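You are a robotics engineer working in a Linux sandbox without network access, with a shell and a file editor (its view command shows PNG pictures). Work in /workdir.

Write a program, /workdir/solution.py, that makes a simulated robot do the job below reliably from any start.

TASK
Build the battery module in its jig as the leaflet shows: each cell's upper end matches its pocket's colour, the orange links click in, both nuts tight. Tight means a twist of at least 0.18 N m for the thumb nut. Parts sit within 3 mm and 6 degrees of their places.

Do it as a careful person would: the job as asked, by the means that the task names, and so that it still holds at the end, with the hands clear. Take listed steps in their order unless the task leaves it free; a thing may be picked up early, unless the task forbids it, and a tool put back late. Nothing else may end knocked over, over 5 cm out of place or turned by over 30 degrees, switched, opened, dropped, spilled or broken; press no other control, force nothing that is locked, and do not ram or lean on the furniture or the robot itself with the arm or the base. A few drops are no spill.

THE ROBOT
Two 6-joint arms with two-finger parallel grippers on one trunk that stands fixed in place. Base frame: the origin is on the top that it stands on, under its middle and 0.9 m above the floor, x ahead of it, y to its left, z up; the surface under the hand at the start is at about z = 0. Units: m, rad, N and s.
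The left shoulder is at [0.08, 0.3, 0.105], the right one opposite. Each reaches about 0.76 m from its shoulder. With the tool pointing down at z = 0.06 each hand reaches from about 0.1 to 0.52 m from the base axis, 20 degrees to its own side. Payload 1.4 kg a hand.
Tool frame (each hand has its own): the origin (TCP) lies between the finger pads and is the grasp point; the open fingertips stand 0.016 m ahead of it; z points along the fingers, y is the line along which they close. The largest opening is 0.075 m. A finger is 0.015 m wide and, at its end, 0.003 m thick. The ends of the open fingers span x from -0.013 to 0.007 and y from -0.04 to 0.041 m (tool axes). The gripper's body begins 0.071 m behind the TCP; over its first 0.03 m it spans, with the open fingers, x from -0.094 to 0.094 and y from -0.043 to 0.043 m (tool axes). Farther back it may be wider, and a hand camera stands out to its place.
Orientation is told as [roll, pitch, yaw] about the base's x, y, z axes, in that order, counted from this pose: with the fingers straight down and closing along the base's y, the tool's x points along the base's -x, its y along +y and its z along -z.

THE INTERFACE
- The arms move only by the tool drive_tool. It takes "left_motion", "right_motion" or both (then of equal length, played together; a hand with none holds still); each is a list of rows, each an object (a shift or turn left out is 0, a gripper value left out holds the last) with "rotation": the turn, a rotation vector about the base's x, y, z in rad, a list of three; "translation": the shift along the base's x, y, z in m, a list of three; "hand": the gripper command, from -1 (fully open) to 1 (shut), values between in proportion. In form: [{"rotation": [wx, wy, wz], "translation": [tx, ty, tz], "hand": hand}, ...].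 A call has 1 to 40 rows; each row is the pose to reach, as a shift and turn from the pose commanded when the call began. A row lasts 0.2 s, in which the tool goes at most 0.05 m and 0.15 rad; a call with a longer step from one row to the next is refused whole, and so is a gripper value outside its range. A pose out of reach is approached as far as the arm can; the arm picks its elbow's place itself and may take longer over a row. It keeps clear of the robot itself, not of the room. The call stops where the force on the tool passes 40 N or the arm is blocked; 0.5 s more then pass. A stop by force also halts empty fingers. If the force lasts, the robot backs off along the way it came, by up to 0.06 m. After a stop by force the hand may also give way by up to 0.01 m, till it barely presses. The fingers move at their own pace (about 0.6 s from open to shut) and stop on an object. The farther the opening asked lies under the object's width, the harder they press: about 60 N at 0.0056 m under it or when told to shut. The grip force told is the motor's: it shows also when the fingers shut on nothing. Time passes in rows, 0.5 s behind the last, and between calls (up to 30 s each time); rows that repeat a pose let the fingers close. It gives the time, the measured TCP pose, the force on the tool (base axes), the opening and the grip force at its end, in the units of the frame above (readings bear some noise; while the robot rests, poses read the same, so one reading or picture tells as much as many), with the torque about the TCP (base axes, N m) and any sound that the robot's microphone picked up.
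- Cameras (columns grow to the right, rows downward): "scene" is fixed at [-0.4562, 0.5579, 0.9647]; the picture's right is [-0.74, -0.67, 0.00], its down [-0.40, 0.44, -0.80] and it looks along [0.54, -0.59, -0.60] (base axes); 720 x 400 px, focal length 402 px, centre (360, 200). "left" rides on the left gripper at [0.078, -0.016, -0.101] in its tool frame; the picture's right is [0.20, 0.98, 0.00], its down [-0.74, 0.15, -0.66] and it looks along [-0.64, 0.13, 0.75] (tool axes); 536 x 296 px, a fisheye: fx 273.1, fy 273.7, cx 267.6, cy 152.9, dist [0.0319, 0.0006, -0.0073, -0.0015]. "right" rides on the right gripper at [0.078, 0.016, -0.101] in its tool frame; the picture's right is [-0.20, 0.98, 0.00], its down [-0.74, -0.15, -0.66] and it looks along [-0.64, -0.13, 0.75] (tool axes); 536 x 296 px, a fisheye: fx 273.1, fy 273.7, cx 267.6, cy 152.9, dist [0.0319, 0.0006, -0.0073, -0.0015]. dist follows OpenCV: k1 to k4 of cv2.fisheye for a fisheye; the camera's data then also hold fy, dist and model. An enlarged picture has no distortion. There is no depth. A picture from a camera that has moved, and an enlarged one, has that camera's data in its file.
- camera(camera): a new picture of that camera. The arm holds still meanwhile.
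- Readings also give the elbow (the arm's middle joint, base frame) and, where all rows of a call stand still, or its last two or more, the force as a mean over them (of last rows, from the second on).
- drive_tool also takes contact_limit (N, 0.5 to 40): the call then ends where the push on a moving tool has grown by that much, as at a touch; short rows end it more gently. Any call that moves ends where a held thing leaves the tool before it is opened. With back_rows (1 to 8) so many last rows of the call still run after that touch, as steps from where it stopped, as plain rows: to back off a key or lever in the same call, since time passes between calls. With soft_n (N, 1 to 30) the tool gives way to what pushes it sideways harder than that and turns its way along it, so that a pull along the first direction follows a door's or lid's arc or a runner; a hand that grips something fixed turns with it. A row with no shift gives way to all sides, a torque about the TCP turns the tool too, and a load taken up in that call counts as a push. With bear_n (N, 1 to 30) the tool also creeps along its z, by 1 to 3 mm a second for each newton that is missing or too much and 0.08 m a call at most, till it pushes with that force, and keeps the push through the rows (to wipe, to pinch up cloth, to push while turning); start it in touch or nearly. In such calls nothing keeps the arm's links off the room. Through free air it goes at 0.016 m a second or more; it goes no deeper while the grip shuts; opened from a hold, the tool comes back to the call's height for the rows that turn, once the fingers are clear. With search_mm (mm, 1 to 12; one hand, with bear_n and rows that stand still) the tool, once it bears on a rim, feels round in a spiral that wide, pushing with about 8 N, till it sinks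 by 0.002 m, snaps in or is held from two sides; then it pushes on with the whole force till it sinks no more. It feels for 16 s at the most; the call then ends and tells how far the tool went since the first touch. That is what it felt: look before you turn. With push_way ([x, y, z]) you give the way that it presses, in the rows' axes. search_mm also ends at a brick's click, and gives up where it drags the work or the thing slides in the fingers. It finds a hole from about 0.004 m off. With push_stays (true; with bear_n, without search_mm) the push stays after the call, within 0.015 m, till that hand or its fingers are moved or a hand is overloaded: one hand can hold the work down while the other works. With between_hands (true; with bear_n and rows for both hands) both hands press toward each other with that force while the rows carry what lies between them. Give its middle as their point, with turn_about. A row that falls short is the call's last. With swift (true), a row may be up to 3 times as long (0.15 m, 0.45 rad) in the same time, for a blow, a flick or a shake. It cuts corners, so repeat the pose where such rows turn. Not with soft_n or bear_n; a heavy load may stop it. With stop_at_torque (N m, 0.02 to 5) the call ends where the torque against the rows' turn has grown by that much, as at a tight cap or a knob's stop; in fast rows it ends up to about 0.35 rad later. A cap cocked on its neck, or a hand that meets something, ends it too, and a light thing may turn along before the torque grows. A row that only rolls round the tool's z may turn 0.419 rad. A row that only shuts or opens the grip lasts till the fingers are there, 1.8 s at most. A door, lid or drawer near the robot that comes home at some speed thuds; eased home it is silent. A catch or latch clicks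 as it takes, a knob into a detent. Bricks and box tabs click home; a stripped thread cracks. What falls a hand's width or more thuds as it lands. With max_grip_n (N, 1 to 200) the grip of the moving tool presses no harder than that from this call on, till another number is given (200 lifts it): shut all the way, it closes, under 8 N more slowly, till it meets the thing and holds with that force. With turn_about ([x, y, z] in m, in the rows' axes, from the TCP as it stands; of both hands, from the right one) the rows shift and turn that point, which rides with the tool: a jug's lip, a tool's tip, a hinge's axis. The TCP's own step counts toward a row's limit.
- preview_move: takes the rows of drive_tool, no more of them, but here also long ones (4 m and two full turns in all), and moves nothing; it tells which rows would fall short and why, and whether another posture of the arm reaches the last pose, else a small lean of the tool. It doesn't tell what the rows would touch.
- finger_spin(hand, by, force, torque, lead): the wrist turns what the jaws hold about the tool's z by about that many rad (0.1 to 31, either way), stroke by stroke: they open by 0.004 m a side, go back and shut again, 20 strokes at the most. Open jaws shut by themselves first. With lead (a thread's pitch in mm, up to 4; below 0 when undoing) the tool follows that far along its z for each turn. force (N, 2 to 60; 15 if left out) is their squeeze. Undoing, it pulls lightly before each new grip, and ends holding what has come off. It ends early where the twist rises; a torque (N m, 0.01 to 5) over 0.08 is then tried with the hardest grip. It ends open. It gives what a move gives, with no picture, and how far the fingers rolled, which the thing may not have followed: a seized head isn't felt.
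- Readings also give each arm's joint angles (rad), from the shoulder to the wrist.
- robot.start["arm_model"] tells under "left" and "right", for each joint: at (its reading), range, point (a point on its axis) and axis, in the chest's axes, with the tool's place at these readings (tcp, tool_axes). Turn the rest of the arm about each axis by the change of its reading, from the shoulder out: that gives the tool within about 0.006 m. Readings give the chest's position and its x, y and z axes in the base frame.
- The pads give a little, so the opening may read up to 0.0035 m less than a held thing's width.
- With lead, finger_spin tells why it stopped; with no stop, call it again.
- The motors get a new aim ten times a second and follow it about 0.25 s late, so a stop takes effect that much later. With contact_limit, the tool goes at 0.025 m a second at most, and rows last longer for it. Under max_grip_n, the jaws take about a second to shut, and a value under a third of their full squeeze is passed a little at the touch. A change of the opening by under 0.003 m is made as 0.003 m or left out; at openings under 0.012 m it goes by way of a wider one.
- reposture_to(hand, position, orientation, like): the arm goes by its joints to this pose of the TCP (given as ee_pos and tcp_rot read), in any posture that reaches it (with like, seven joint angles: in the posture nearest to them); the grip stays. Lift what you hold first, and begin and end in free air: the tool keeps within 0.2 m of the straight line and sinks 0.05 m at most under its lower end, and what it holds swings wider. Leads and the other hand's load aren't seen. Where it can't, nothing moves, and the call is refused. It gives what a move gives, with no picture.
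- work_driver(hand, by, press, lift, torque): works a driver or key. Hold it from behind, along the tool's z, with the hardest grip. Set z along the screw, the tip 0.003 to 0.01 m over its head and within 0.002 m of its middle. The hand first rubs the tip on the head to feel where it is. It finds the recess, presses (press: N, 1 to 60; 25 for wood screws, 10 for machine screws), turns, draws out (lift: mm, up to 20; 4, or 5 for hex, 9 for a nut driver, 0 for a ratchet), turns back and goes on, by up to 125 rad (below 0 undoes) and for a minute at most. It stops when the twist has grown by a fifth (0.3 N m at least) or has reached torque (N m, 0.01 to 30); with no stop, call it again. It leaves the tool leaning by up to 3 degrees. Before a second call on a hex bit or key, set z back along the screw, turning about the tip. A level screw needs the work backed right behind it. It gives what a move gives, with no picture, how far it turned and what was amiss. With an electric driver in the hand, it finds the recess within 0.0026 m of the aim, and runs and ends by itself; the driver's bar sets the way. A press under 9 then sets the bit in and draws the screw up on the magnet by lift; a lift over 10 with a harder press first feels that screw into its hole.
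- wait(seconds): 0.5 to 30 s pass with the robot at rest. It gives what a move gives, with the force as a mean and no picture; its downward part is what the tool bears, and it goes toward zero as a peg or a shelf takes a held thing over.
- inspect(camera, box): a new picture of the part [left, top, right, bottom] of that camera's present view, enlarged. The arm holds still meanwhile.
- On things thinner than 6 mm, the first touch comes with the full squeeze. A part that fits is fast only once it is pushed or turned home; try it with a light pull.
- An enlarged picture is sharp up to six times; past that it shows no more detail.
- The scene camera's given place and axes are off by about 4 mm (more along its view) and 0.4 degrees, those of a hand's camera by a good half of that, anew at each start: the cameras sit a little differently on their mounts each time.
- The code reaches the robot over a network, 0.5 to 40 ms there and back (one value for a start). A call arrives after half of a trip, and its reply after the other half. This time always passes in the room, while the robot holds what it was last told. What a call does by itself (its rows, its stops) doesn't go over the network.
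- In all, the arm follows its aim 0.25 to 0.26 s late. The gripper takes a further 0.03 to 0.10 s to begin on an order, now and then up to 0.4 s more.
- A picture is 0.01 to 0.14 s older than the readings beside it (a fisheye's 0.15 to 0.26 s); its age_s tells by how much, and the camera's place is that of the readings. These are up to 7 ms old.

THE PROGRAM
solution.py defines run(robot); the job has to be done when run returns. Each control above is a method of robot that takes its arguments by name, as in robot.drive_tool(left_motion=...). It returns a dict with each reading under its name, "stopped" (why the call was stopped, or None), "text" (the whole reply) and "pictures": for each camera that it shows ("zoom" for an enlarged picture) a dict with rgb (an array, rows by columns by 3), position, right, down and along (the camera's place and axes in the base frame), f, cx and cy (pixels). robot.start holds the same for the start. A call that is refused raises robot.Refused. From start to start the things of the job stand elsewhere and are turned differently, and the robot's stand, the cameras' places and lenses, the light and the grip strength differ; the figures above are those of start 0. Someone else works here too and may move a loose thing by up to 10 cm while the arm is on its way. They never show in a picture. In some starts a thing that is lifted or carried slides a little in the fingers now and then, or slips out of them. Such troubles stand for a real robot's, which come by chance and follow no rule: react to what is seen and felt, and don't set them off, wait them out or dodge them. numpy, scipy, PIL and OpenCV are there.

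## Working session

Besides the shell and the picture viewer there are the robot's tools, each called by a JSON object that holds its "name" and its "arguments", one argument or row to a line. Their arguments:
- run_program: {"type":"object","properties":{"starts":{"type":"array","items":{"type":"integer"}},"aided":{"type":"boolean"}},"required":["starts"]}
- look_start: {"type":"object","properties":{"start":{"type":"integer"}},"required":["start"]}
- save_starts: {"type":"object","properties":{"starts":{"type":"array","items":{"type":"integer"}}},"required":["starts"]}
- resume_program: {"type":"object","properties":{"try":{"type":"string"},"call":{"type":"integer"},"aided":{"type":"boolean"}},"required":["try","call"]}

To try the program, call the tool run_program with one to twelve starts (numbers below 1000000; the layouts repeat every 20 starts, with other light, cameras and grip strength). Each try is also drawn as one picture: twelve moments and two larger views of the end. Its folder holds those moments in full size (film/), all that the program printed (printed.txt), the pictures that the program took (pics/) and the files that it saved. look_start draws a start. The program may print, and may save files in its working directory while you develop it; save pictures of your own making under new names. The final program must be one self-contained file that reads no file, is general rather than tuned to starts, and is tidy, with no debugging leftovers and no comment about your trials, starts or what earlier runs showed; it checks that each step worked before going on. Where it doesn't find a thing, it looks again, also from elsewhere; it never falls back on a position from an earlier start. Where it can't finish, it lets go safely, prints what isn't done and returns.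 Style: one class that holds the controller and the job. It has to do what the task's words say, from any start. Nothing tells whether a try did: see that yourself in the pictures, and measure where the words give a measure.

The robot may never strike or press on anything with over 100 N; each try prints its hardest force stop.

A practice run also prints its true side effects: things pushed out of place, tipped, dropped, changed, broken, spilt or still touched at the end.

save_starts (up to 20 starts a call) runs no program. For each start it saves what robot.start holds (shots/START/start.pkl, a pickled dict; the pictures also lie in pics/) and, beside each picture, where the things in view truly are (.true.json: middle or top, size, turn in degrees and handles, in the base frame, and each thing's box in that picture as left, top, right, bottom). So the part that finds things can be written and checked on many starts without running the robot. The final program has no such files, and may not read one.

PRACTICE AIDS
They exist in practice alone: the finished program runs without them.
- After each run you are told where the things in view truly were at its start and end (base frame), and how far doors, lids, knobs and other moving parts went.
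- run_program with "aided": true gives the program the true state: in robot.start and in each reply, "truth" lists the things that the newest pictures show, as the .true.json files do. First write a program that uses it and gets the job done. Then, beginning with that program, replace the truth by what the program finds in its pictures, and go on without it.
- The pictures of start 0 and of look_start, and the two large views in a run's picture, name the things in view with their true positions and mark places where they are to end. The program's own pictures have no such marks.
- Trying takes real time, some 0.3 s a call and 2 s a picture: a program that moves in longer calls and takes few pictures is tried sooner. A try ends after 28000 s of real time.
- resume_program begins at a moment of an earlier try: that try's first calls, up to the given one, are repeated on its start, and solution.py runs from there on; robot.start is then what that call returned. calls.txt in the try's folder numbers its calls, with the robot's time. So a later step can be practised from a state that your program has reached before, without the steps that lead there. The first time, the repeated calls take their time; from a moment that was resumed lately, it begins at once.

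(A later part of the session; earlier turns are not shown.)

```bash
cd /workdir/src; wc -l *.py; cat mk.sh; cat core.py
```

```text
  441 core.py
  235 ctl.py
  104 devtail.py
  510 job.py
   29 x1.py
    2 x2.py
   24 x3.py
 1345 total
#!/bin/bash
cd /workdir/src; cat core.py ctl.py "$@" > ../solution.py; python3 -m py_compile ../solution.py
"""Builds the battery module: cells, upper holder, links, protection board, lid and thumb nuts.

Lengths are in mm and angles in rad. Poses are 4 x 4 matrices. A part's frame lies in the middle of
its underside. A hand's frame lies at its TCP, with z toward the wrist and x away from its camera.
"""

import colorsys
import itertools
from types import SimpleNamespace

import cv2
import numpy as np
from scipy.optimize import least_squares, lsq_linear
from scipy.spatial.transform import Rotation

HANDS = ("left", "right")
JOINTS = [0, 1, 3, 4, 5, 6]
STRAIGHTEST_ELBOW = 0.85
DEG = np.pi / 180

# A finger's cross-sections: height, front edge, and the inner and outer face beyond half the opening.
FINGER = np.array([[-15.5, 4.3, 0.0, 2.65], [-8.6, 10.8, 0.0, 4.0], [-0.6, 18.0, 0.1, 5.45],
                   [9.4, 27.2, 0.7, 7.1], [19.4, 36.3, 1.35, 10.7], [34.4, 49.9, 2.3, 17.1],
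                   [49.4, 63.4, 3.15, 23.4], [70.0, 82.0, 3.15, 27.0]])
FINGER_BACK = -6.2
FINGER_TIP = 15.5
WIDEST = 75.0
GRIP_FORCE, RUNNING_GRIP, TIGHTENING_GRIP = 30, 25, 58
TIGHT = 0.25

MAT = 12.0
TRAVEL = 168.0
WIDE_BOX = [100, 0, 436, 170]

# The module, in the frame of its base. Even pockets are red, odd ones blue.
POCKETS = np.array([[(i // 5 - 0.5) * 33, (i % 5 - 2) * 28] for i in range(10)])
STUDS = np.array([[0.0, -82.0], [0.0, 82.0]])
CELL = 65.0
POCKET_FLOOR, POCKET_RIM, POST_TOP, STUD_TOP = 5.0, 19.0, 62.0, 113.0
LINK_SEAT, HOLDER_TOP, LID_TOP, THREAD_TOP = 72.0, 74.0, 100.5, 106.0

# Offsets (x, y, yaw) that are tried in turn where a part does not go in at once.
SEARCH = [(0, 0, 0)] * 2 + [(x * reach, y * reach, yaw * reach * DEG) for reach in (1, 1.8) for x, y, yaw in (
    (0, 1, 0), (0, -1, 0), (1, 0, 0), (-1, 0, 0), (0, 0, 0.5), (0, 0, -0.5), (0.7, 0.7, 0), (-0.7, -0.7, 0),
    (0.7, -0.7, 0), (-0.7, 0.7, 0))]

# Weights of red, green and blue that make a colour stand out.
BRIGHT = np.array([1, 1, 1]) / 3
RED = np.array([1, -0.5, -0.5])
BLUE = np.array([-0.7, -0.3, 1])
GREEN = np.array([-0.5, 1, -0.5])
ORANGE = np.array([1, 0, -1.0])
YELLOW = np.array([0.5, 0.5, -1])

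# How far a fit may leave its guess: along x, y, z and about them.
FREE = (20, 20, 20, 6 * DEG, 6 * DEG, 6 * DEG)
LYING = (10, 10, 1.5, 0.3 * DEG, 0.3 * DEG, 6 * DEG)


def pose(xyz=(0, 0, 0), yaw=0.0, roll=0.0, pitch=0.0):
    result = np.eye(4)
    result[:3, :3] = Rotation.from_euler("xyz", [roll, pitch, yaw]).as_matrix()
    result[:len(xyz), 3] = xyz
    return result


def from_twist(twist):
    result = np.eye(4)
    result[:3, :3], result[:3, 3] = cv2.Rodrigues(np.array(twist[3:], float))[0], twist[:3]
    return result


def to_twist(frame):
    return np.r_[frame[:3, 3], Rotation.from_matrix(frame[:3, :3]).as_rotvec()]


def inverse(frame):
    return np.linalg.inv(frame)


def apply(frame, points):
    return np.asarray(points, float) @ frame[:3, :3].T + frame[:3, 3]


def gap(start, end):
    """Shift and turn, along the room's axes, that lead from one pose to another."""
    return np.r_[end[:3, 3] - start[:3, 3], Rotation.from_matrix(end[:3, :3] @ start[:3, :3].T).as_rotvec()]


def shifted(frame, change):
    """The pose after a shift and turn along the room's axes."""
    result = from_twist(np.r_[change, np.zeros(6 - len(change))])
    result[:3, :3] = result[:3, :3] @ frame[:3, :3]
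    result[:3, 3] += frame[:3, 3]
    return result


def raised(frame, height):
    return shifted(frame, [0, 0, height])


def at_height(frame, z):
    return raised(frame, z - frame[2, 3])


def yaw_of(frame):
    return np.arctan2(frame[1, 0], frame[0, 0])


def lean_of(frame):
    return np.arccos(np.clip(frame[2, 2], -1, 1))


def upright(frame):
    return pose(frame[:3, 3], yaw_of(frame))


def between(start, end, stride):
    """Poses along the straight way from start to end, both included."""
    a, b = (np.r_[frame[:3, 3], Rotation.from_matrix(frame[:3, :3]).as_euler("xyz")] for frame in (start, end))
    count = int(max(np.linalg.norm(b[:3] - a[:3]) / stride, np.linalg.norm(b[3:] - a[3:]) / 0.12)) + 2
    return [pose([x, y, z], yaw, roll, pitch) for x, y, z, roll, pitch, yaw in np.linspace(a, b, count)]


def distance(a, b):
    """Distance between two poses as seen from above."""
    return np.linalg.norm(a[:2, 3] - b[:2, 3])


# A part's look is a table of points on its edges. Each row holds the point, the edge's direction,
# the direction across it, and the colour weights under which the picture gets darker that way.

def line_edge(start, end, across, colour, count=8):
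    start, end = np.array(start, float), np.array(end, float)
    along = (end - start) / np.linalg.norm(end - start)
    points = start + (np.arange(count)[:, None] + 0.5) / count * (end - start)
    return np.c_[points, np.tile(np.r_[along, across, colour], (count, 1))]


def round_edge(xy, z, radius, colour, count=16):
    angles = np.arange(count) * 2 * np.pi / count
    out = np.c_[np.cos(angles), np.sin(angles), np.zeros(count)]
    return np.c_[np.r_[xy, z] + radius * out, np.cross([0, 0, 1], out), out, np.tile(colour, (count, 1))]


def oblong_edge(half_x, half_y, z, colour, counts=(16, 30)):
    return np.vstack([line_edge([-half_x, s * half_y, z], [half_x, s * half_y, z], [0, s, 0], colour, counts[0])
                      for s in (-1, 1)]
                     + [line_edge([s * half_x, -half_y, z], [s * half_x, half_y, z], [s, 0, 0], colour, counts[1])
                        for s in (-1, 1)])


def facing(edges, eye):
    """Which of these edge points have their outer side toward the eye."""
    return ((eye - edges[:, :3]) * edges[:, 6:9]).sum(1) > 0


def outline(top, bottom, eye):
    """An upright body's outline: its top edge on the far side and its bottom edge on the near side."""
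    return np.where(facing(top, eye)[:, None], bottom, top)


def rod_edge(xy, low, high, radius, eye, colour, count=8):
    """The two sides of an upright cylinder as seen from the eye."""
    sight = eye[:2] - xy
    turn = np.arccos(min(1, radius / np.linalg.norm(sight)))
    sides = []
    for angle in np.arctan2(sight[1], sight[0]) + np.array([-turn, turn]):
        out = np.array([np.cos(angle), np.sin(angle), 0])
        sides.append(line_edge(np.r_[xy, low] + radius * out, np.r_[xy, high] + radius * out, out, colour, count))
    return np.vstack(sides)


def rod_points(xy, low, high, radius):
    return np.vstack([round_edge(xy, z, radius, BRIGHT, 12)[:, :3] for z in (low, high)])


def finger_look(eye):
    edges = []
    for side in (-1, 1):
        front = np.c_[FINGER[:, 1], side * (WIDEST / 2 + FINGER[:, 2]), FINGER[:, 0]]
        back = np.c_[np.full(len(FINGER), FINGER_BACK), side * (WIDEST / 2 + FINGER[:, 3]), FINGER[:, 0]]
        for i in range(6):
            edges += [line_edge(front[i], front[i + 1], [0, -side, 0], -BRIGHT, 5),
                      line_edge(back[i], back[i + 1], [0, side, 0], -BRIGHT, 5)]
        edges.append(line_edge(back[0] - [0, side * 1.4, 0], back[0] - [0, side * 0.5, 0], [0, 0, -1], -BRIGHT, 4))
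    return np.vstack(edges)


def base_look(eye):
    edges = []
    for i, pocket in enumerate(POCKETS):
        colour = (RED, BLUE)[i % 2]
        edges += [round_edge(pocket, POCKET_RIM, 13.2, colour), round_edge(pocket, POCKET_RIM, 11.1, -colour)]
    edges += [rod_edge(stud, 28, 58, 9, eye, -BRIGHT) for stud in STUDS]
    return np.vstack(edges)


def cell_look(upper, lower=None):
    """A cell's upper cap and, if that colour is given, its lower cap as well."""
    def look(eye):
        edges = [round_edge([0, 0], CELL, 3.9 if upper is RED else 4.6, -upper),
                 outline(round_edge([0, 0], CELL - 0.5, 8.9, upper, 32), round_edge([0, 0], CELL - 8.8, 8.9, upper, 32), eye)]
        if lower is not None:
            foot, collar = round_edge([0, 0], 0.3, 9, lower, 32), round_edge([0, 0], 8.8, 9, lower, 32)
            near = facing(foot, eye)
            collar[:, 6:9] = [0, 0, 1]
            edges += [foot[near], collar[near]]
        return np.vstack(edges)
    return look


def holder_look(eye):
    return np.vstack([oblong_edge(30, 95, 12, BRIGHT)] + [round_edge(xy, 12, 9.8, -BRIGHT) for xy in POCKETS]
                     + [round_edge(xy, 12, 3.4, -BRIGHT, 12) for xy in STUDS])


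def link_look(eye):
    return np.vstack([oblong_edge(18, 3, 13, -RED, (8, 2)),
                      outline(*(oblong_edge(25.9, 9.3, z, ORANGE, (20, 10)) for z in (11.8, 3.9)), eye)])


def board_look(eye):
    return np.vstack([oblong_edge(22, 88, 13, GREEN)] + [round_edge(xy, 13, 3.4, -GREEN) for xy in STUDS])


def lid_look(eye):
    return np.vstack([outline(oblong_edge(30, 95, 26.5, BLUE), oblong_edge(30, 95, 0, BLUE), eye),
                      oblong_edge(17.2, 42, 26.5, BRIGHT, (8, 14))] + [round_edge(xy, 26.5, 3.4, -BRIGHT) for xy in STUDS])


def nut_look(eye):
    return np.vstack([round_edge([0, 0], 13, 3.25, -YELLOW, 32),
                      outline(round_edge([0, 0], 13, 12.7, YELLOW, 36), round_edge([0, 0], 4.2, 12.7, YELLOW, 36), eye)])


def kind(name, look, colour, hues, size, face, span, grip, sure=0.68, held_look=None):
    """A kind of part.

    Its coloured face lies at height face. It is span wide where the TCP takes it, at height grip.
    A picture shows it if more than the share sure of its edge points agree.
    """
    return SimpleNamespace(name=name, look=look, held_look=held_look or look, colour=colour, hues=hues, sure=sure,
                           size=np.array(size), round=size[0] == size[1], face=face, span=span, grip=grip)


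RED_CELL = kind("red cell", cell_look(RED), RED, (-25, 14), (18, 18, CELL), 63, 18, 61, held_look=cell_look(RED, BLUE))
BLUE_CELL = kind("blue cell", cell_look(BLUE), BLUE, (190, 245), (18, 18, CELL), 63, 18, 61, held_look=cell_look(BLUE, RED))
HOLDER = kind("upper holder", holder_look, BRIGHT, None, (60, 190, 12), 12, 60, 18)
LINK = kind("link", link_look, ORANGE, (11, 40), (52, 19, 13), 9, 52, 21.5, sure=0.6)
BOARD = kind("protection board", board_look, GREEN, (100, 180), (44, 176, 22), 13, 34, 30.5, sure=0.6)
LID = kind("lid", lid_look, BLUE, (190, 245), (60, 190, 26.5), 20, 60, 20)
NUT = kind("thumb nut", nut_look, YELLOW, (31, 68), (26, 26, 13), 10, 25, 20)
KIT = [(RED_CELL, 5), (BLUE_CELL, 5), (HOLDER, 1), (LINK, 5), (BOARD, 1), (LID, 1), (NUT, 2)]
KINDS = [kind for kind, _ in KIT]
PLATES = [HOLDER, BOARD, LID]


def rim_of(kind, placed):
    """Points round a part's top and bottom."""
    half_x, half_y, height = kind.size * [0.5, 0.5, 1]
    return apply(placed, np.vstack([(round_edge([0, 0], z, half_x, BRIGHT) if kind.round else
                                     oblong_edge(half_x, half_y, z, BRIGHT))[:, :3] for z in (height, 0)]))


def project(view, points):
    seen = apply(view.inward, points)
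    return seen[..., :2] / np.maximum(seen[..., 2:], 1) * view.focal + view.centre


def on_level(view, pixels, z):
    """Where the rays through these pixels meet the level plane at height z."""
    pixels = np.asarray(pixels, float)
    rays = np.c_[(pixels - view.centre) / view.focal, np.ones(len(pixels))] @ view.camera[:3, :3].T
    eye = view.camera[:3, 3]
    return (eye + rays * ((z - eye[2]) / np.minimum(rays[:, 2:], -1e-3)))[:, :2]


def without(view, *bodies):
    """The view with the outline of each body (a cloud of points) counted as hidden."""
    hidden = view.hidden.copy()
    for points in bodies:
        hull = cv2.convexHull(np.clip(project(view, points), -9000, 9000).astype(np.int32))
        cv2.fillConvexPoly(hidden, hull, 1)
        cv2.polylines(hidden, [hull], True, 1, 5)
    return SimpleNamespace(**{**vars(view), "hidden": hidden})


def in_sight(view, pixels):
    size = np.array(view.hidden.shape[::-1])
    column, row = np.clip(np.round(pixels), 0, size - 1).astype(int).T
    return (pixels > 2).all(1) & (pixels < size - 3).all(1) & (view.hidden[row, column] == 0)


def match_edges(view, edges, placed, window):
    """For each edge point in sight: the point, the picture's edge nearby, its normal, and if there is one."""
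    edges = edges[in_sight(view, project(view, apply(placed, edges[:, :3])))]
    if len(edges) == 0:
        return edges[:, :3], np.zeros((0, 2)), np.zeros((0, 2)), np.zeros(0, bool)
    at, along, across = (project(view, apply(placed, edges[:, :3] + 0.1 * step))
                         for step in (0, edges[:, 3:6], edges[:, 6:9]))
    normal = (along - at)[:, ::-1] * [1, -1]
    normal *= (np.sign((normal * (across - at)).sum(1)) / (np.linalg.norm(normal, axis=1) + 1e-9))[:, None]
    steps = np.arange(-window - 1, window + 1.01, 0.5)
    grid = (at[:, None] + steps[:, None] * normal[:, None]).astype(np.float32)
    colours = cv2.remap(view.rgb, grid[..., 0], grid[..., 1], cv2.INTER_LINEAR, borderMode=cv2.BORDER_REPLICATE)
    level = (colours * edges[:, None, 9:]).sum(2)
    drop = level[:, :-2] - level[:, 2:]
    crests = (drop[:, 1:-1] >= drop[:, :-2]) & (drop[:, 1:-1] >= drop[:, 2:])
    best = np.argmax(crests * drop[:, 1:-1] * (1 - 0.3 * (steps[2:-2] / window) ** 2), axis=1) + 1
    before, peak, after = (drop[np.arange(len(best)), best + i] for i in (-1, 0, 1))
    offset = steps[best + 1] + np.clip((before - after) / np.minimum(before - 2 * peak + after, -1e-6) / 4, -0.5, 0.5)
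    distinct = peak > np.clip(colours.mean((1, 2)) / 25, 1.5, 4)
    return edges[:, :3], at + offset[:, None] * normal, normal, distinct & (peak >= before) & (peak >= after)


def fit(view, look, guess, freedom, windows=(10, 6, 3, 2)):
    """Lays a look on the picture. Gives its pose, how many edge points agree, and their share."""
    placed, prior = guess, np.diag(1 / np.square(freedom))
    for window in windows:
        edges = look(apply(inverse(placed), view.camera[:3, 3]))
        points, found, normal, good = match_edges(view, edges, placed, window)
        if good.sum() < 6:
            return SimpleNamespace(pose=guess, count=0, share=0.0)
        points, found, normal = points[good], found[good], normal[good]
        for _ in range(4):
            relative = view.inward @ placed
            seen = apply(relative, points)
            miss = ((project(view, apply(placed, points)) - found) * normal).sum(1)
            slope = np.c_[normal, -(normal * seen[:, :2]).sum(1) / seen[:, 2]] * view.focal / seen[:, 2:]
            slope = slope @ relative[:3, :3]
            jacobian = np.c_[slope, np.cross(points, slope)]
            weighted = jacobian.T / (1 + (6 * miss / window) ** 2)
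            pull = weighted @ miss + prior @ to_twist(inverse(guess) @ placed)
            placed = placed @ from_twist(-np.linalg.solve(weighted @ jacobian + prior, pull))
    count = int((np.abs(miss) < 1.2).sum())
    return SimpleNamespace(pose=placed, count=count, share=count / len(good))


def patches(view, colour, z):
    """Outlines of the patches of a colour, at several thresholds, laid on the level plane at height z."""
    total = view.rgb.sum(2)
    if colour is BRIGHT:
        strength, thresholds = total / np.median(total[view.hidden == 0]), (1.9, 1.65, 1.45, 1.3, 1.15)
    else:
        strength, thresholds = view.rgb @ colour.astype(np.float32) / (total + 30), (0.26, 0.19, 0.14, 0.1, 0.065, 0.04)
    for threshold in thresholds:
        mask = ((strength > threshold) & (view.hidden == 0)).astype(np.uint8)
        for contour in cv2.findContours(mask, cv2.RETR_LIST, cv2.CHAIN_APPROX_NONE)[0]:
            if cv2.contourArea(contour, oriented=True) < -40:
                yield on_level(view, contour[:, 0], z).astype(np.float32)


def round_patches(view, colour, z, smallest, largest):
    """The middles of the round patches of a colour whose radius lies in this range."""
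    middles = []
    for patch in patches(view, colour, z):
        middle, radius = cv2.minEnclosingCircle(patch)
        if (smallest < radius < largest and cv2.contourArea(cv2.convexHull(patch)) > 0.65 * np.pi * radius ** 2
                and all(np.hypot(*np.subtract(middle, other)) > radius for other in middles)):
            middles.append(middle)
    return middles


def find_base(view, near=None):
    """The module base, told by the chequer of its pocket rims, or None. Near a known pose seven rims will do."""
    red, blue = (round_patches(view, colour, MAT + POCKET_RIM, 10.5, 17) for colour in (RED, BLUE))
    rims, pattern = np.array([complex(*middle) for middle in red + blue]), POCKETS @ [1, 1j]
    wrong_colour = 99 * (np.arange(10)[:, None] % 2 != (np.arange(len(rims)) >= len(red)))
    best = []
    for a, b in np.argwhere(np.abs(np.abs(rims[:, None] - rims) - 28) < 4.5):
        for pocket in (0, 1, 2, 3, 5, 6, 7, 8):
            turn = (rims[b] - rims[a]) / 28j
            middle = rims[a] - pattern[pocket] * turn
            placed = pose([middle.real, middle.imag, MAT], np.angle(turn))
            miss = np.abs((middle + pattern * turn)[:, None] - rims) + wrong_colour
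            pairs = [(i, j) for i, j in enumerate(miss.argmin(1)) if miss[i, j] < 7]
            if len(pairs) > len(best) and (near is None or distance(near, placed) < 40 and abs(gap(near, placed)[5]) < 0.5):
                best, guess = pairs, placed
    if len(best) < (9 if near is None else 7):
        return None
    pockets, seen = np.array(best).T
    points = np.c_[POCKETS[pockets], np.full(len(best), POCKET_RIM)]
    pixels = project(view, np.c_[rims[seen].real, rims[seen].imag, np.full(len(best), MAT + POCKET_RIM)])
    twist = least_squares(lambda x: np.r_[(project(view, apply(guess @ from_twist(x), points)) - pixels).ravel(),
                                          x / FREE], np.zeros(6), x_scale=FREE).x
    found = fit(view, base_look, guess @ from_twist(twist), FREE, (8, 5, 3, 2))
    return found.pose if found.share > 0.55 else None


def find_parts(view, kind):
    """The poses of the parts of a kind that lie or stand on the mat."""
    guesses, level = [], MAT + kind.face
    if kind.round:
        radius = kind.size[0] / 2
        guesses = [pose([*xy, MAT]) for xy in round_patches(view, kind.colour, level, 0.85 * radius, 1.2 * radius + 3)]
    else:
        wanted = np.sort(kind.size[:2])
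        for patch in patches(view, kind.colour, level):
            middle, sides, angle = cv2.minAreaRect(patch)
            guess = pose([*middle, MAT], (angle + 90 * ((sides[0] > sides[1]) != (kind.size[0] > kind.size[1]))) * DEG)
            if ((np.sort(sides) > 0.9 * wanted - 2).all() and (np.sort(sides) < 1.08 * wanted + 1.2 * kind.size[2]).all()
                    and all(distance(guess, other) > 4 for other in guesses)):
                guesses.append(guess)
    found = []
    for result in sorted((fit(view, kind.look, guess, LYING, (14, 9, 5, 3, 2)) for guess in guesses),
                         key=lambda result: -result.share):
        if (result.share > kind.sure and result.count > 24 and abs(result.pose[2, 3] - MAT) < 7
                and all(distance(result.pose, other) > 12 for other in found) and coloured(view, kind, result.pose)):
            found.append(result.pose)
    return [oriented(view, kind, placed) for placed in found]


def colours_at(view, points):
    """The colours at those of these points that are in sight."""
    pixels = project(view, points)
    column, row = np.round(pixels[in_sight(view, pixels)]).astype(int).T
    return view.rgb[row, column]


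def coloured(view, kind, placed):
    """Whether a part at this pose shows its colour, near the edge of its face."""
    half_x, half_y = kind.size[:2] / 2 - 2.2
    top = max(kind.face, kind.size[2] * (kind is not BOARD))
    points = round_edge([0, 0], top, half_x, RED) if kind.round else oblong_edge(half_x, half_y, top, RED)
    colours = colours_at(view, apply(placed, points[:, :3]))
    if len(colours) < 6:
        return False
    hue, saturation, _ = colorsys.rgb_to_hsv(*np.median(colours, axis=0))
    if kind.hues is None:
        return saturation < 0.28
    return saturation > 0.22 and kind.hues[0] < (360 * hue + 60) % 360 - 60 < kind.hues[1]


def oriented(view, kind, placed):
    """Of a part's two like poses the one with its x ahead; for the board, with its connector toward its -y."""
    flip = np.cos(yaw_of(placed)) < 0
    if kind is BOARD:
        ends = [(colours_at(view, apply(placed, round_edge([0, y], 19, 4, RED)[:, :3])) @ ORANGE).sum() for y in (-62, 62)]
        flip = ends[1] > ends[0]
    return placed @ pose(yaw=np.pi * flip)
```

```bash
cd /workdir/src; cat ctl.py
```

```text
class ModuleBuilder:
    """Drives the two arms and does the job."""

    def __init__(self, robot):
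        self.robot = robot
        self.readings = robot.start
        self.arms = {hand: self.new_arm(hand) for hand in HANDS}
        self.base = None
        self.main, self.helper = HANDS
        self.loose, self.fitted = [], []
        self.snaps, self.twists = 0, []

    # ---- Kinematics ----

    def new_arm(self, hand):
        start = self.robot.start
        model, picture = start["arm_model"][hand], start["pictures"][hand]
        chest = np.array(start["chest position"])
        axes = np.array(model["axis"])[JOINTS]
        tool, camera = pose(1000 * (chest + model["tcp"])), pose(1000 * np.array(picture["position"]))
        tool[:3, :3] = Rotation.from_matrix(np.array(model["tool_axes"]).T * [-1, 1, -1]).as_matrix()
        camera[:3, :3] = Rotation.from_matrix(np.c_[picture["right"], picture["down"], picture["along"]]).as_matrix()
        limits = np.array(model["range"])[JOINTS] + [0.03, -0.03]
        limits[2, 0] = STRAIGHTEST_ELBOW
        return SimpleNamespace(
            axes=axes / np.linalg.norm(axes, axis=1)[:, None], pivots=1000 * (chest + np.array(model["point"])[JOINTS]),
            home=np.array(model["at"])[JOINTS], limits=limits, tool=tool,
            mount=inverse(self.read_pose(hand)) @ camera, offsets=np.zeros(6), shift=np.zeros(3),
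            aim=self.read_pose(hand), rests=1, sightings=[], held=None, side=1 if hand == "left" else -1,
            lens=(picture["f"], [picture["cx"], picture["cy"]], picture["rgb"].shape[1::-1]))

    def read_pose(self, hand):
        roll, pitch, yaw = self.readings[hand + "_tcp_rot"]
        return pose(1000 * np.array(self.readings[hand + "_ee_pos"]), yaw, roll, pitch)

    def read_joints(self, hand):
        return np.array(self.readings[hand + "_joint angles"])[JOINTS]

    def width(self, hand):
        return 1000 * self.readings[hand + "_width"]

    def chain(self, hand, joints):
        """The hand's pose at these joint angles, and its Jacobian."""
        arm, frame, axes, pivots = self.arms[hand], np.eye(4), [], []
        for axis, pivot, angle in zip(arm.axes, arm.pivots, joints - arm.home):
            axes.append(frame[:3, :3] @ axis)
            pivots.append(apply(frame, pivot))
            link = from_twist(np.r_[pivot, angle * axis])
            link[:3, 3] -= link[:3, :3] @ pivot
            frame = frame @ link
        frame = frame @ arm.tool
        return frame, np.c_[np.cross(axes, frame[:3, 3] - np.array(pivots)), axes].T

    def correction(self, hand, joints):
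        """What turns a pose as read into the true one, in this posture."""
        arm = self.arms[hand]
        return pose(arm.shift) @ self.chain(hand, joints + arm.offsets)[0] @ inverse(self.chain(hand, joints)[0])

    def hand_pose(self, hand):
        return self.correction(hand, self.read_joints(hand)) @ self.read_pose(hand)

    def solve(self, hand, goal, joints=None):
        """Joint readings that bring the hand to the goal, and the pose reached: at a limit it leans."""
        arm = self.arms[hand]
        joints = np.clip(self.read_joints(hand) if joints is None else joints, *arm.limits.T)
        weights = np.array([1, 1, 1, 30, 30, 100])
        for _ in range(25):
            frame, jacobian = self.chain(hand, joints + arm.offsets)
            frame = shifted(frame, arm.shift)
            step = lsq_linear(weights[:, None] * jacobian, weights * gap(frame, goal),
                              np.clip(arm.limits.T - joints, -0.4, 0.4), method="bvls").x
            if np.abs(step).max() < 2e-5:
                break
            joints = joints + step
        return joints, frame

    def reaches(self, hand, goal, lean=0.5 * DEG):
        miss = gap(self.solve(hand, goal)[1], goal)
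        return np.linalg.norm(miss[:3]) < 1 and np.linalg.norm(miss[3:5]) < lean and abs(miss[5]) < 0.5 * DEG + lean / 4

    # ---- Motion ----

    def drive(self, hand, changes, opening=None, **options):
        """Plays rows, each a shift and turn from the commanded pose, and keeps track of that pose."""
        arm = self.arms[hand]
        rows = [{"translation": [float(v) / 1000 for v in change[:3]], "rotation": [float(v) for v in change[3:]]}
                for change in changes]
        if opening is not None:
            rows[0]["hand"] = float(np.clip(1 - 2 * opening / WIDEST, -1, 1))
        self.readings = self.robot.drive_tool(**{hand + "_motion": rows}, **options)
        whole = not self.readings["stopped"] and "out of reach" not in self.readings["text"]
        arm.aim = shifted(arm.aim, changes[-1])
        if not whole:
            self.reset_aim(hand)
        self.snaps += "snap" in self.readings["text"]
        return whole

    def reset_aim(self, hand):
        """Takes the pose as read for the commanded one, after a stop or a push has shifted that unseen."""
        self.arms[hand].aim, self.arms[hand].rests = self.read_pose(hand), 0

    def refine_aim(self, hand):
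        """In free air the hand comes to rest, on average, where it is commanded."""
        arm = self.arms[hand]
        slack = gap(arm.aim, self.read_pose(hand))
        arm.rests = 1 if np.linalg.norm(slack[:3]) > 11 else min(arm.rests + 1, 8)
        arm.aim = shifted(arm.aim, slack / arm.rests)

    def withdraw(self, hand, goal):
        """Goes from a push to a pose in free air."""
        for _ in range(4):
            self.move(hand, goal, stride=10)
            self.reset_aim(hand)
            if self.hand_pose(hand)[2, 3] > goal[2, 3] - 5:
                return
        raise RuntimeError(f"the {hand} hand does not come clear")

    def follow(self, hand, frames, opening=None):
        """Leads the hand through these poses and comes to rest. False if it was stopped."""
        arm, joints = self.arms[hand], self.read_joints(hand)
        slack, aims = gap(self.read_pose(hand), arm.aim), [arm.aim]
        for i, frame in enumerate(frames, 1):
            joints, reached = self.solve(hand, frame, joints)
            aim = shifted(inverse(self.correction(hand, joints)) @ reached, (1 - i / len(frames)) * slack)
            step, last = gap(aims[-1], aim), aims[-1]
            count = int(max(np.linalg.norm(step[:3]) / 45, np.linalg.norm(step[3:]) / 0.14)) + 1
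            aims += [shifted(last, step * (k + 1) / count) for k in range(count)]
        aims = aims[1:] + aims[-1:] * 2
        return all(self.drive(hand, [gap(arm.aim, aim) for aim in aims[first:first + 40]], opening)
                   for first in range(0, len(aims), 40))

    def move(self, hand, goal, opening=None, stride=30):
        return self.follow(hand, between(self.hand_pose(hand), goal, stride)[1:], opening)

    def route(self, hand, goal):
        """Poses that lead over all that stands on the way, to the goal or above it."""
        held, points = self.arms[hand].held, self.obstacles()
        hang, radius = FINGER_TIP, 55
        if held:
            corners = rim_of(held.kind, held.relative)
            hang, radius = max(hang, -corners[:, 2].min()), max(radius, np.linalg.norm(corners[:, :2], axis=1).max() + 15)
        frames, heights = between(self.hand_pose(hand), goal, 25), []
        for frame in frames:
            away = np.linalg.norm(points[:, :2] - frame[:2, 3], axis=1)
            tops = (points[:, 2] - np.clip(away - radius, 0, 60))[away < radius + 90]
            heights.append(max(frame[2, 3], tops.max(initial=MAT + 20) + hang + 15))
        heights = np.minimum(np.maximum.accumulate(heights), np.maximum.accumulate(heights[::-1])[::-1])
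        heights[:-1] = np.maximum(heights[:-1], heights[1:])
        return [at_height(frame, z) for frame, z in zip(frames, heights)]

    def travel(self, hand, goal, opening=None):
        """Rises, crosses over, and stops at or above the goal."""
        for _ in range(5):
            frames = self.route(hand, goal)
            if frames[0][2, 3] > self.hand_pose(hand)[2, 3] + 4 and not self.move(hand, frames[0]):
                continue
            self.follow(hand, frames[1:], opening)
            self.refine_aim(hand)
            if np.linalg.norm(gap(self.hand_pose(hand), frames[-1])[:3]) < 10:
                return
        raise RuntimeError(f"the {hand} hand does not get where it is sent")

    def grip(self, hand, opening, **options):
        self.drive(hand, [np.zeros(6)] * 2, opening, **options)

    def settle(self, hand, goal, tolerance=0.6, tries=5):
        """Works off what friction leaves between the hand and the goal. False if something is in the way."""
        goal = self.solve(hand, goal)[1]
        for attempt in range(tries + 1):
            miss = gap(self.hand_pose(hand), goal)
            size = max(np.linalg.norm(miss[:3] * [1, 1, 0.6]), 80 * np.linalg.norm(miss[3:]))
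            if size < tolerance or size > 10 or attempt == tries:
                return size < 3.5
            self.drive(hand, [miss] * 2)

    # ---- Vision ----

    def look(self, hand, points=None):
        """A picture from the hand's camera, enlarged round these points if there are any."""
        box = WIDE_BOX
        if points is not None:
            focal, centre, size = self.arms[hand].lens
            seen = apply(inverse(self.hand_pose(hand) @ self.arms[hand].mount), points)
            radius = np.linalg.norm(seen[:, :2], axis=1, keepdims=True)
            pixels = seen[:, :2] / radius * np.arctan2(radius, seen[:, 2:]) * 1.01 * focal + centre
            low, high = pixels.min(0) - 8, pixels.max(0) + 8
            if (low > 0).all() and (high < size).all():
                box = [int(value) for value in (*low, *high)]
        return self.new_view(hand, self.robot.inspect(camera=hand, box=box)["pictures"]["zoom"])

    def new_view(self, hand, picture):
        frame = self.hand_pose(hand)
        camera = frame @ self.arms[hand].mount
        view = SimpleNamespace(rgb=cv2.GaussianBlur(picture["rgb"].astype(np.float32), (0, 0), 0.7),
                               focal=picture["f"], centre=np.array([picture["cx"], picture["cy"]]) - 0.5,
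                               camera=camera, inward=inverse(camera), hand=frame,
                               hidden=np.zeros(picture["rgb"].shape[:2], np.uint8))
        bodies = [[(x, y, z) for x in (-8, 94) for y in (-43, 43) for z in (66, 90)]]
        for side in (-1, 1):
            for part in (FINGER[:4], FINGER[3:]):
                bodies.append([(x, side * (self.width(hand) / 2 + y), z) for z, front, inner, outer in part
                               for x, y in ((front, inner), (FINGER_BACK, inner), (FINGER_BACK, outer))])
        return without(view, *(apply(frame, body) for body in bodies))

    def calibrate_mount(self, hand, view):
        """Finds the camera's true place on the hand from the outline of the open fingers."""
        view.hidden[:] = 0
        freedom = (4, 4, 4, 0.3 * DEG, 0.3 * DEG, 0.3 * DEG)
        best = max((fit(view, finger_look, view.hand @ pose([0, y, z]), freedom, (14, 8, 4, 2))
                    for y in (-4, 0, 4) for z in (-6, 0, 6)), key=lambda found: found.count)
        if best.share > 0.7:
            self.arms[hand].mount = inverse(best.pose) @ view.camera
        return best.share > 0.7

    def calibrate_arm(self, hand, view, base):
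        """Adds a sighting of the module base and fits the joints' offsets to all of this arm's sightings."""
        arm = self.arms[hand]
        arm.sightings.append((self.read_joints(hand), self.read_pose(hand), inverse(view.hand) @ base))
        anchored = any(other.sightings for other in self.arms.values() if other is not arm)
        anchor = self.base if anchored else base
        offsets = np.array([1.0 if anchored else 0.01, 0.7, 0.7, 2.5, 2.5, 2.5]) * DEG
        spread = np.r_[offsets, [15, 15, 8] if anchored else [0.1, 0.1, 8], [0.01, 0.01, 1e-4] if anchored else [50, 50, 1]]
        noise = np.array([1, 1, 0.7, 0.25 * DEG, 0.25 * DEG, 0.6 * DEG])

        def misses(values):
            arm.offsets, arm.shift = values[:6], values[6:9]
            placed = pose(np.r_[anchor[:2, 3] + values[9:11], MAT], yaw_of(anchor) + values[11])
            return np.concatenate([gap(self.correction(hand, joints) @ read @ seen, placed) / noise
                                   for joints, read, seen in arm.sightings] + [values / spread])

        values = least_squares(misses, np.zeros(12), x_scale=spread).x
        self.last_misses = misses(values)
        self.base = pose(np.r_[anchor[:2, 3] + values[9:11], MAT], yaw_of(anchor) + values[11])
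```

```bash
cd /workdir/src; sed -n 1,270p job.py
```

```text
    # ---- Finding things ----

    def viewpoint(self, hand, xy, yaw, ahead, height=TRAVEL):
        """The pose from which the camera has this place so far ahead of it."""
        camera = self.arms[hand].mount[:2, 3]
        return pose([*xy, height], yaw) @ pose(-camera - [ahead, 0])

    def inward_yaw(self, hand):
        """The yaw at which a hand's camera looks toward the other hand's side."""
        return -self.arms[hand].side * np.pi / 2

    def park(self, hand):
        self.travel(hand, pose([250, self.arms[hand].side * 320, TRAVEL], self.inward_yaw(hand) / 2))

    def prepare(self):
        """Calibrates the cameras, finds the module base, and calibrates both arms on it."""
        for hand in HANDS:
            self.move(hand, at_height(self.hand_pose(hand), TRAVEL), WIDEST)
            for x in (250, 200, 300):
                self.move(hand, pose([x, self.arms[hand].side * 300, TRAVEL]))
                if self.calibrate_mount(hand, self.look(hand)):
                    break
            else:
                raise RuntimeError(f"the {hand} camera does not show its fingers")
        for hand, place in ((hand, [x, self.arms[hand].side * y, TRAVEL])
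                            for x in (260, 320, 200) for hand in HANDS for y in (200, 120, 40, 280, 360)):
            self.move(hand, pose(place))
            self.base = find_base(self.look(hand))
            if self.base is not None:
                break
            if abs(place[1]) == 360:
                self.park(hand)
        else:
            raise RuntimeError("the module base was not found")
        self.main, self.helper = HANDS if self.base[1, 3] > 0 else HANDS[::-1]
        self.sight_base(self.main, [(0, 70), (0.45, 110), (-0.45, 60), (-1, 60), (-1.2, 150), (-0.7, 170)])
        self.sight_base(self.helper, [(-1, 220), (-1.2, 215), (-0.85, 200), (-1.1, 190), (-0.75, 225)])

    def sight_base(self, hand, stands):
        """Calibrates an arm from several stands, each a yaw in quarter turns and a distance."""
        for quarters, ahead in stands:
            self.move(hand, self.viewpoint(hand, self.base[:2, 3], -quarters * self.inward_yaw(hand), ahead))
            view = self.look(hand, apply(self.base, np.vstack([rod_points(xy, 15, POST_TOP, 35) for xy in STUDS])))
            base = find_base(view, self.base)
            if base is not None:
                self.calibrate_arm(hand, view, base)
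        self.park(hand)
        if len(self.arms[hand].sightings) < 2:
            raise RuntimeError(f"the {hand} camera does not see the module base well enough")

    def on_module(self, placed):
        x, y, _ = apply(inverse(self.base), placed[:3, 3])
        return abs(x) < 42 and abs(y) < 108

    def notice(self, view, kinds):
        """Enters the loose parts of these kinds that a picture shows, and gives them."""
        seen = []
        for kind in kinds:
            for placed in find_parts(view, kind):
                if (not self.on_module(placed) and distance(placed, view.camera) < 220
                        and abs(placed[0, 3] - self.base[0, 3]) < 210):
                    known = [part for part in self.loose if part.kind is kind and distance(part.pose, placed) < 14]
                    part = known[0] if known else SimpleNamespace(kind=kind)
                    part.pose = placed
                    self.loose += [] if known else [part]
                    seen.append(part)
        return seen

    def lying(self, kind):
        return [part for part in self.loose if part.kind is kind]

    def missing(self):
        return [kind for kind, count in KIT
                if len(self.lying(kind)) + sum(part.kind is kind for part in self.fitted) < count]

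    def survey(self, enough):
        """Looks over the bench, stand by stand, until enough is found."""
        for stands in ([(270, 330, 0), (360, 330, 1), (340, 130, 1)], [(260, 40, 0), (280, 200, 0), (330, 260, 0.5)],
                       [(210, 150, 0), (210, 380, 0), (300, 440, 0.5), (370, 230, 1), (340, 40, 0.7), (280, 250, 1)]):
            for hand in (self.main, self.helper):
                if enough() or self.arms[hand].held:
                    continue
                for x, y, quarters in stands:
                    self.travel(hand, pose([x, self.arms[hand].side * y, TRAVEL], quarters * self.inward_yaw(hand)), WIDEST)
                    self.notice(self.look(hand), KINDS)
                    if enough():
                        break
                self.park(hand)
        return enough()

    # ---- Planning ----

    def obstacles(self, skip=None):
        """Points on the upper edges of all that is known to stand on the bench."""
        if self.base is None:
            return np.zeros((0, 3))
        points = [rim_of(part.kind, part.pose) for part in self.loose + self.fitted if part is not skip]
        module = [oblong_edge(48, 114, POCKET_RIM, RED)[:, :3]]
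        module += [round_edge(xy, z, radius, RED)[:, :3] for xy in STUDS for z, radius in ((POST_TOP, 9), (STUD_TOP, 3))]
        return np.vstack(points + [apply(self.base, np.vstack(module))])

    def clearance(self, points, frame, span, opening):
        """The least gap between these points and a hand that comes down open and shuts on a span."""
        x, y, z = apply(inverse(frame), points).T
        front, outer = (np.interp(z, FINGER[:, 0], FINGER[:, column]) for column in (1, 3))
        body = z > 64
        off_x = np.maximum(np.where(body, -110, FINGER_BACK) - x, x - np.where(body, 94, front))
        off_y = np.maximum(np.where(body, -99, span / 2) - np.abs(y), np.abs(y) - np.maximum(43 * body, opening / 2 + outer))
        return np.max([off_x, off_y, -FINGER_TIP - z], axis=0).min()

    def plan_grip(self, hand, kind, placed, opening, skip=None, lean=0.5 * DEG):
        """The hand's pose for holding a part that stands here, clear of its neighbours, or None."""
        points, options = self.obstacles(skip), []
        for turn in np.arange(24) * 15 * DEG if kind.round else (-np.pi / 2, np.pi / 2):
            frame = upright(placed @ pose([0, 0, kind.grip], turn))
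            room = self.clearance(points, frame, kind.span, opening)
            options.append((min(room, 5) - abs(yaw_of(frame) - self.inward_yaw(hand)) * (1 if kind.round else 4), frame))
        for _, frame in sorted(options, key=lambda option: -option[0]):
            if self.reaches(hand, frame, lean) and self.reaches(hand, raised(frame, 30), lean + 4 * DEG):
                return frame
        return None

    def overhead(self, hand, frame):
        """The highest pose above this one, up to the travel height, in which the hand hardly leans."""
        for height in np.arange(TRAVEL, frame[2, 3] + 45, -12):
            if self.reaches(hand, at_height(frame, height), 4 * DEG):
                return at_height(frame, height)
        return raised(frame, 45)

    # ---- Taking and holding ----

    def track(self, hand, part):
        """Looks whether a part is still about where it was, and sharpens its pose."""
        found = fit(self.look(hand), part.kind.look, part.pose, LYING)
        if found.share > part.kind.sure:
            part.pose = found.pose
        return found.share > part.kind.sure

    def take(self, hand, part):
        """Takes a loose part. False if it is no longer there or did not come along."""
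        kind, opening = part.kind, min(WIDEST, part.kind.span + 14)
        frame = self.plan_grip(hand, kind, part.pose, opening, part, 8 * DEG)
        if frame is None:
            return self.forget(part)
        self.travel(hand, self.overhead(hand, frame), WIDEST)
        seen = self.notice(self.look(hand), KINDS)
        if not any(other is part for other in seen) and not self.track(hand, part):
            return self.forget(part)
        frame = self.plan_grip(hand, kind, part.pose, opening, part, 8 * DEG)
        if frame is None:
            return False
        if abs(gap(self.hand_pose(hand), frame)[5]) > 0.3:
            self.move(hand, self.overhead(hand, frame))
        relative = inverse(upright(part.pose)) @ frame
        for height in (kind.size[2] - kind.grip + FINGER_TIP + 8, 0):
            self.move(hand, raised(upright(part.pose) @ relative, height), opening, 15)
            self.settle(hand, raised(upright(part.pose) @ relative, height), 1.2, 2)
            if not self.track(hand, part):
                self.move(hand, self.overhead(hand, frame))
                return self.forget(part)
        self.settle(hand, upright(part.pose) @ relative, 0.8, 3)
        self.grip(hand, 0, max_grip_n=GRIP_FORCE)
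        frame = self.hand_pose(hand)
        if abs(self.width(hand) - kind.span) > 5:
            self.grip(hand, opening)
            self.move(hand, self.overhead(hand, frame))
            return False
        self.forget(part)
        relative = inverse(frame) @ part.pose
        relative[1, 3] = 0
        if kind.round:
            relative = relative @ pose(yaw=-yaw_of(relative))
        self.arms[hand].held = SimpleNamespace(kind=kind, relative=relative, turn=0)
        self.move(hand, raised(upright(frame), 30), stride=10)
        return self.holding(hand)

    def forget(self, part):
        self.loose = [other for other in self.loose if other is not part]
        return False

    def holding(self, hand):
        """Whether the part is still between the fingers."""
        arm = self.arms[hand]
        if arm.held and self.width(hand) < arm.held.kind.span - 6:
            arm.held = None
        return arm.held is not None

    def gauge(self, hand, view):
        """Measures how the held part sits in the fingers, also after a slide. False if it does not show there."""
        held = self.arms[hand].held
        freedom = (2, 2, 1.5, 3 * DEG, 3 * DEG, 0.01 if held.kind.round else 2 * DEG)
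        best = fit(view, held.kind.held_look, view.hand @ held.relative, freedom)
        if best.share < 0.75:
            slides = [pose([x, 0, z], pitch=pitch * DEG) for x, z, pitch in
                      itertools.product((-5, 0, 5), (0, -4, -8, -12), (-14, -7, 0, 7, 14))]
            other = max((fit(view, held.kind.held_look, view.hand @ slide @ held.relative, freedom) for slide in slides),
                        key=lambda found: found.count)
            best = other if other.count > 1.2 * best.count else best
        if best.share > 0.55:
            held.relative = inverse(view.hand) @ best.pose
        return best.share > 0.55

    def release(self, hand, rise=30):
        """Lets go of the held part and lifts the fingers off it."""
        arm = self.arms[hand]
        self.grip(hand, arm.held.kind.span + 7)
        arm.held = None
        self.move(hand, raised(self.hand_pose(hand), rise), stride=10)

    def free_spot(self, kind, favourite=None):
        """A free place on the mat where both hands can take a part of this kind."""
        points, opening, side = self.obstacles(), min(WIDEST, kind.span + 14), self.arms[self.main].side
        points, spots = points[np.linalg.norm(points[:, :2] - [290, 0], axis=1) < 260], []
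        for x, y, yaw in itertools.product(range(240, 331, 10), range(-80, 21, 10), (0, -0.35, -0.7, -1.05)):
            spot = pose([x, side * y, MAT], side * yaw)
            room = (np.abs(apply(inverse(spot), points)[:, :2]) - kind.size[:2] / 2).max(1).min()
            for hand in HANDS:
                frame = spot @ pose([0, 0, kind.grip], self.inward_yaw(hand))
                room = min(room, self.clearance(points, frame, kind.span, opening))
            stretch = max(np.linalg.norm(spot[:2, 3] - arm.pivots[0, :2]) for arm in self.arms.values())
            bonus = 4 * (favourite is not None and np.allclose(spot, favourite))
            spots.append((min(room, 15) - max(stretch - 375, 0) / 5 + yaw + bonus, spot))
        for _, spot in sorted(spots, key=lambda option: -option[0]):
            if all(self.plan_grip(hand, kind, spot, opening) is not None for hand in HANDS):
                return spot
        raise RuntimeError("there is no free place between the hands")

    def carrying(self, hand, placed):
        """The hand's pose that brings the held part to this place."""
        held = self.arms[hand].held
        return upright(placed) @ pose(yaw=held.turn) @ inverse(held.relative)

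    def held_pose(self, hand):
        return self.hand_pose(hand) @ self.arms[hand].held.relative

    def set_down(self, hand):
        """Sets the held part down on the mat, where both hands reach it."""
        held = self.arms[hand].held
        held.turn = self.inward_yaw(hand) * held.kind.round
        spot = self.free_spot(held.kind)
        for _ in range(5):
            self.travel(hand, self.carrying(hand, raised(spot, 45)))
            if not self.holding(hand):
                return
            view = self.look(hand)
            self.gauge(hand, view)
            self.notice(without(view, rim_of(held.kind, self.held_pose(hand))), KINDS)
            planned, spot = spot, self.free_spot(held.kind, spot)
            if np.allclose(planned, spot):
                self.move(hand, self.carrying(hand, raised(spot, 15)))
                self.move(hand, self.carrying(hand, raised(spot, -4)), stride=5)
                if not self.holding(hand):
                    return
                self.gauge(hand, self.look(hand))
                if self.held_pose(hand)[2, 3] < MAT + 5:
                    self.loose.append(SimpleNamespace(kind=held.kind, pose=at_height(upright(self.held_pose(hand)), MAT)))
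                    return self.release(hand)
        raise RuntimeError(f"the {held.kind.name} cannot be set down")

    def relay(self, part):
        """The helper brings a part within the main hand's reach."""
        self.park(self.main)
        if self.take(self.helper, part):
            self.set_down(self.helper)
        self.park(self.helper)

    def fetch(self, kind):
        """Gets a part of this kind into the main hand."""
        for _ in range(10):
```

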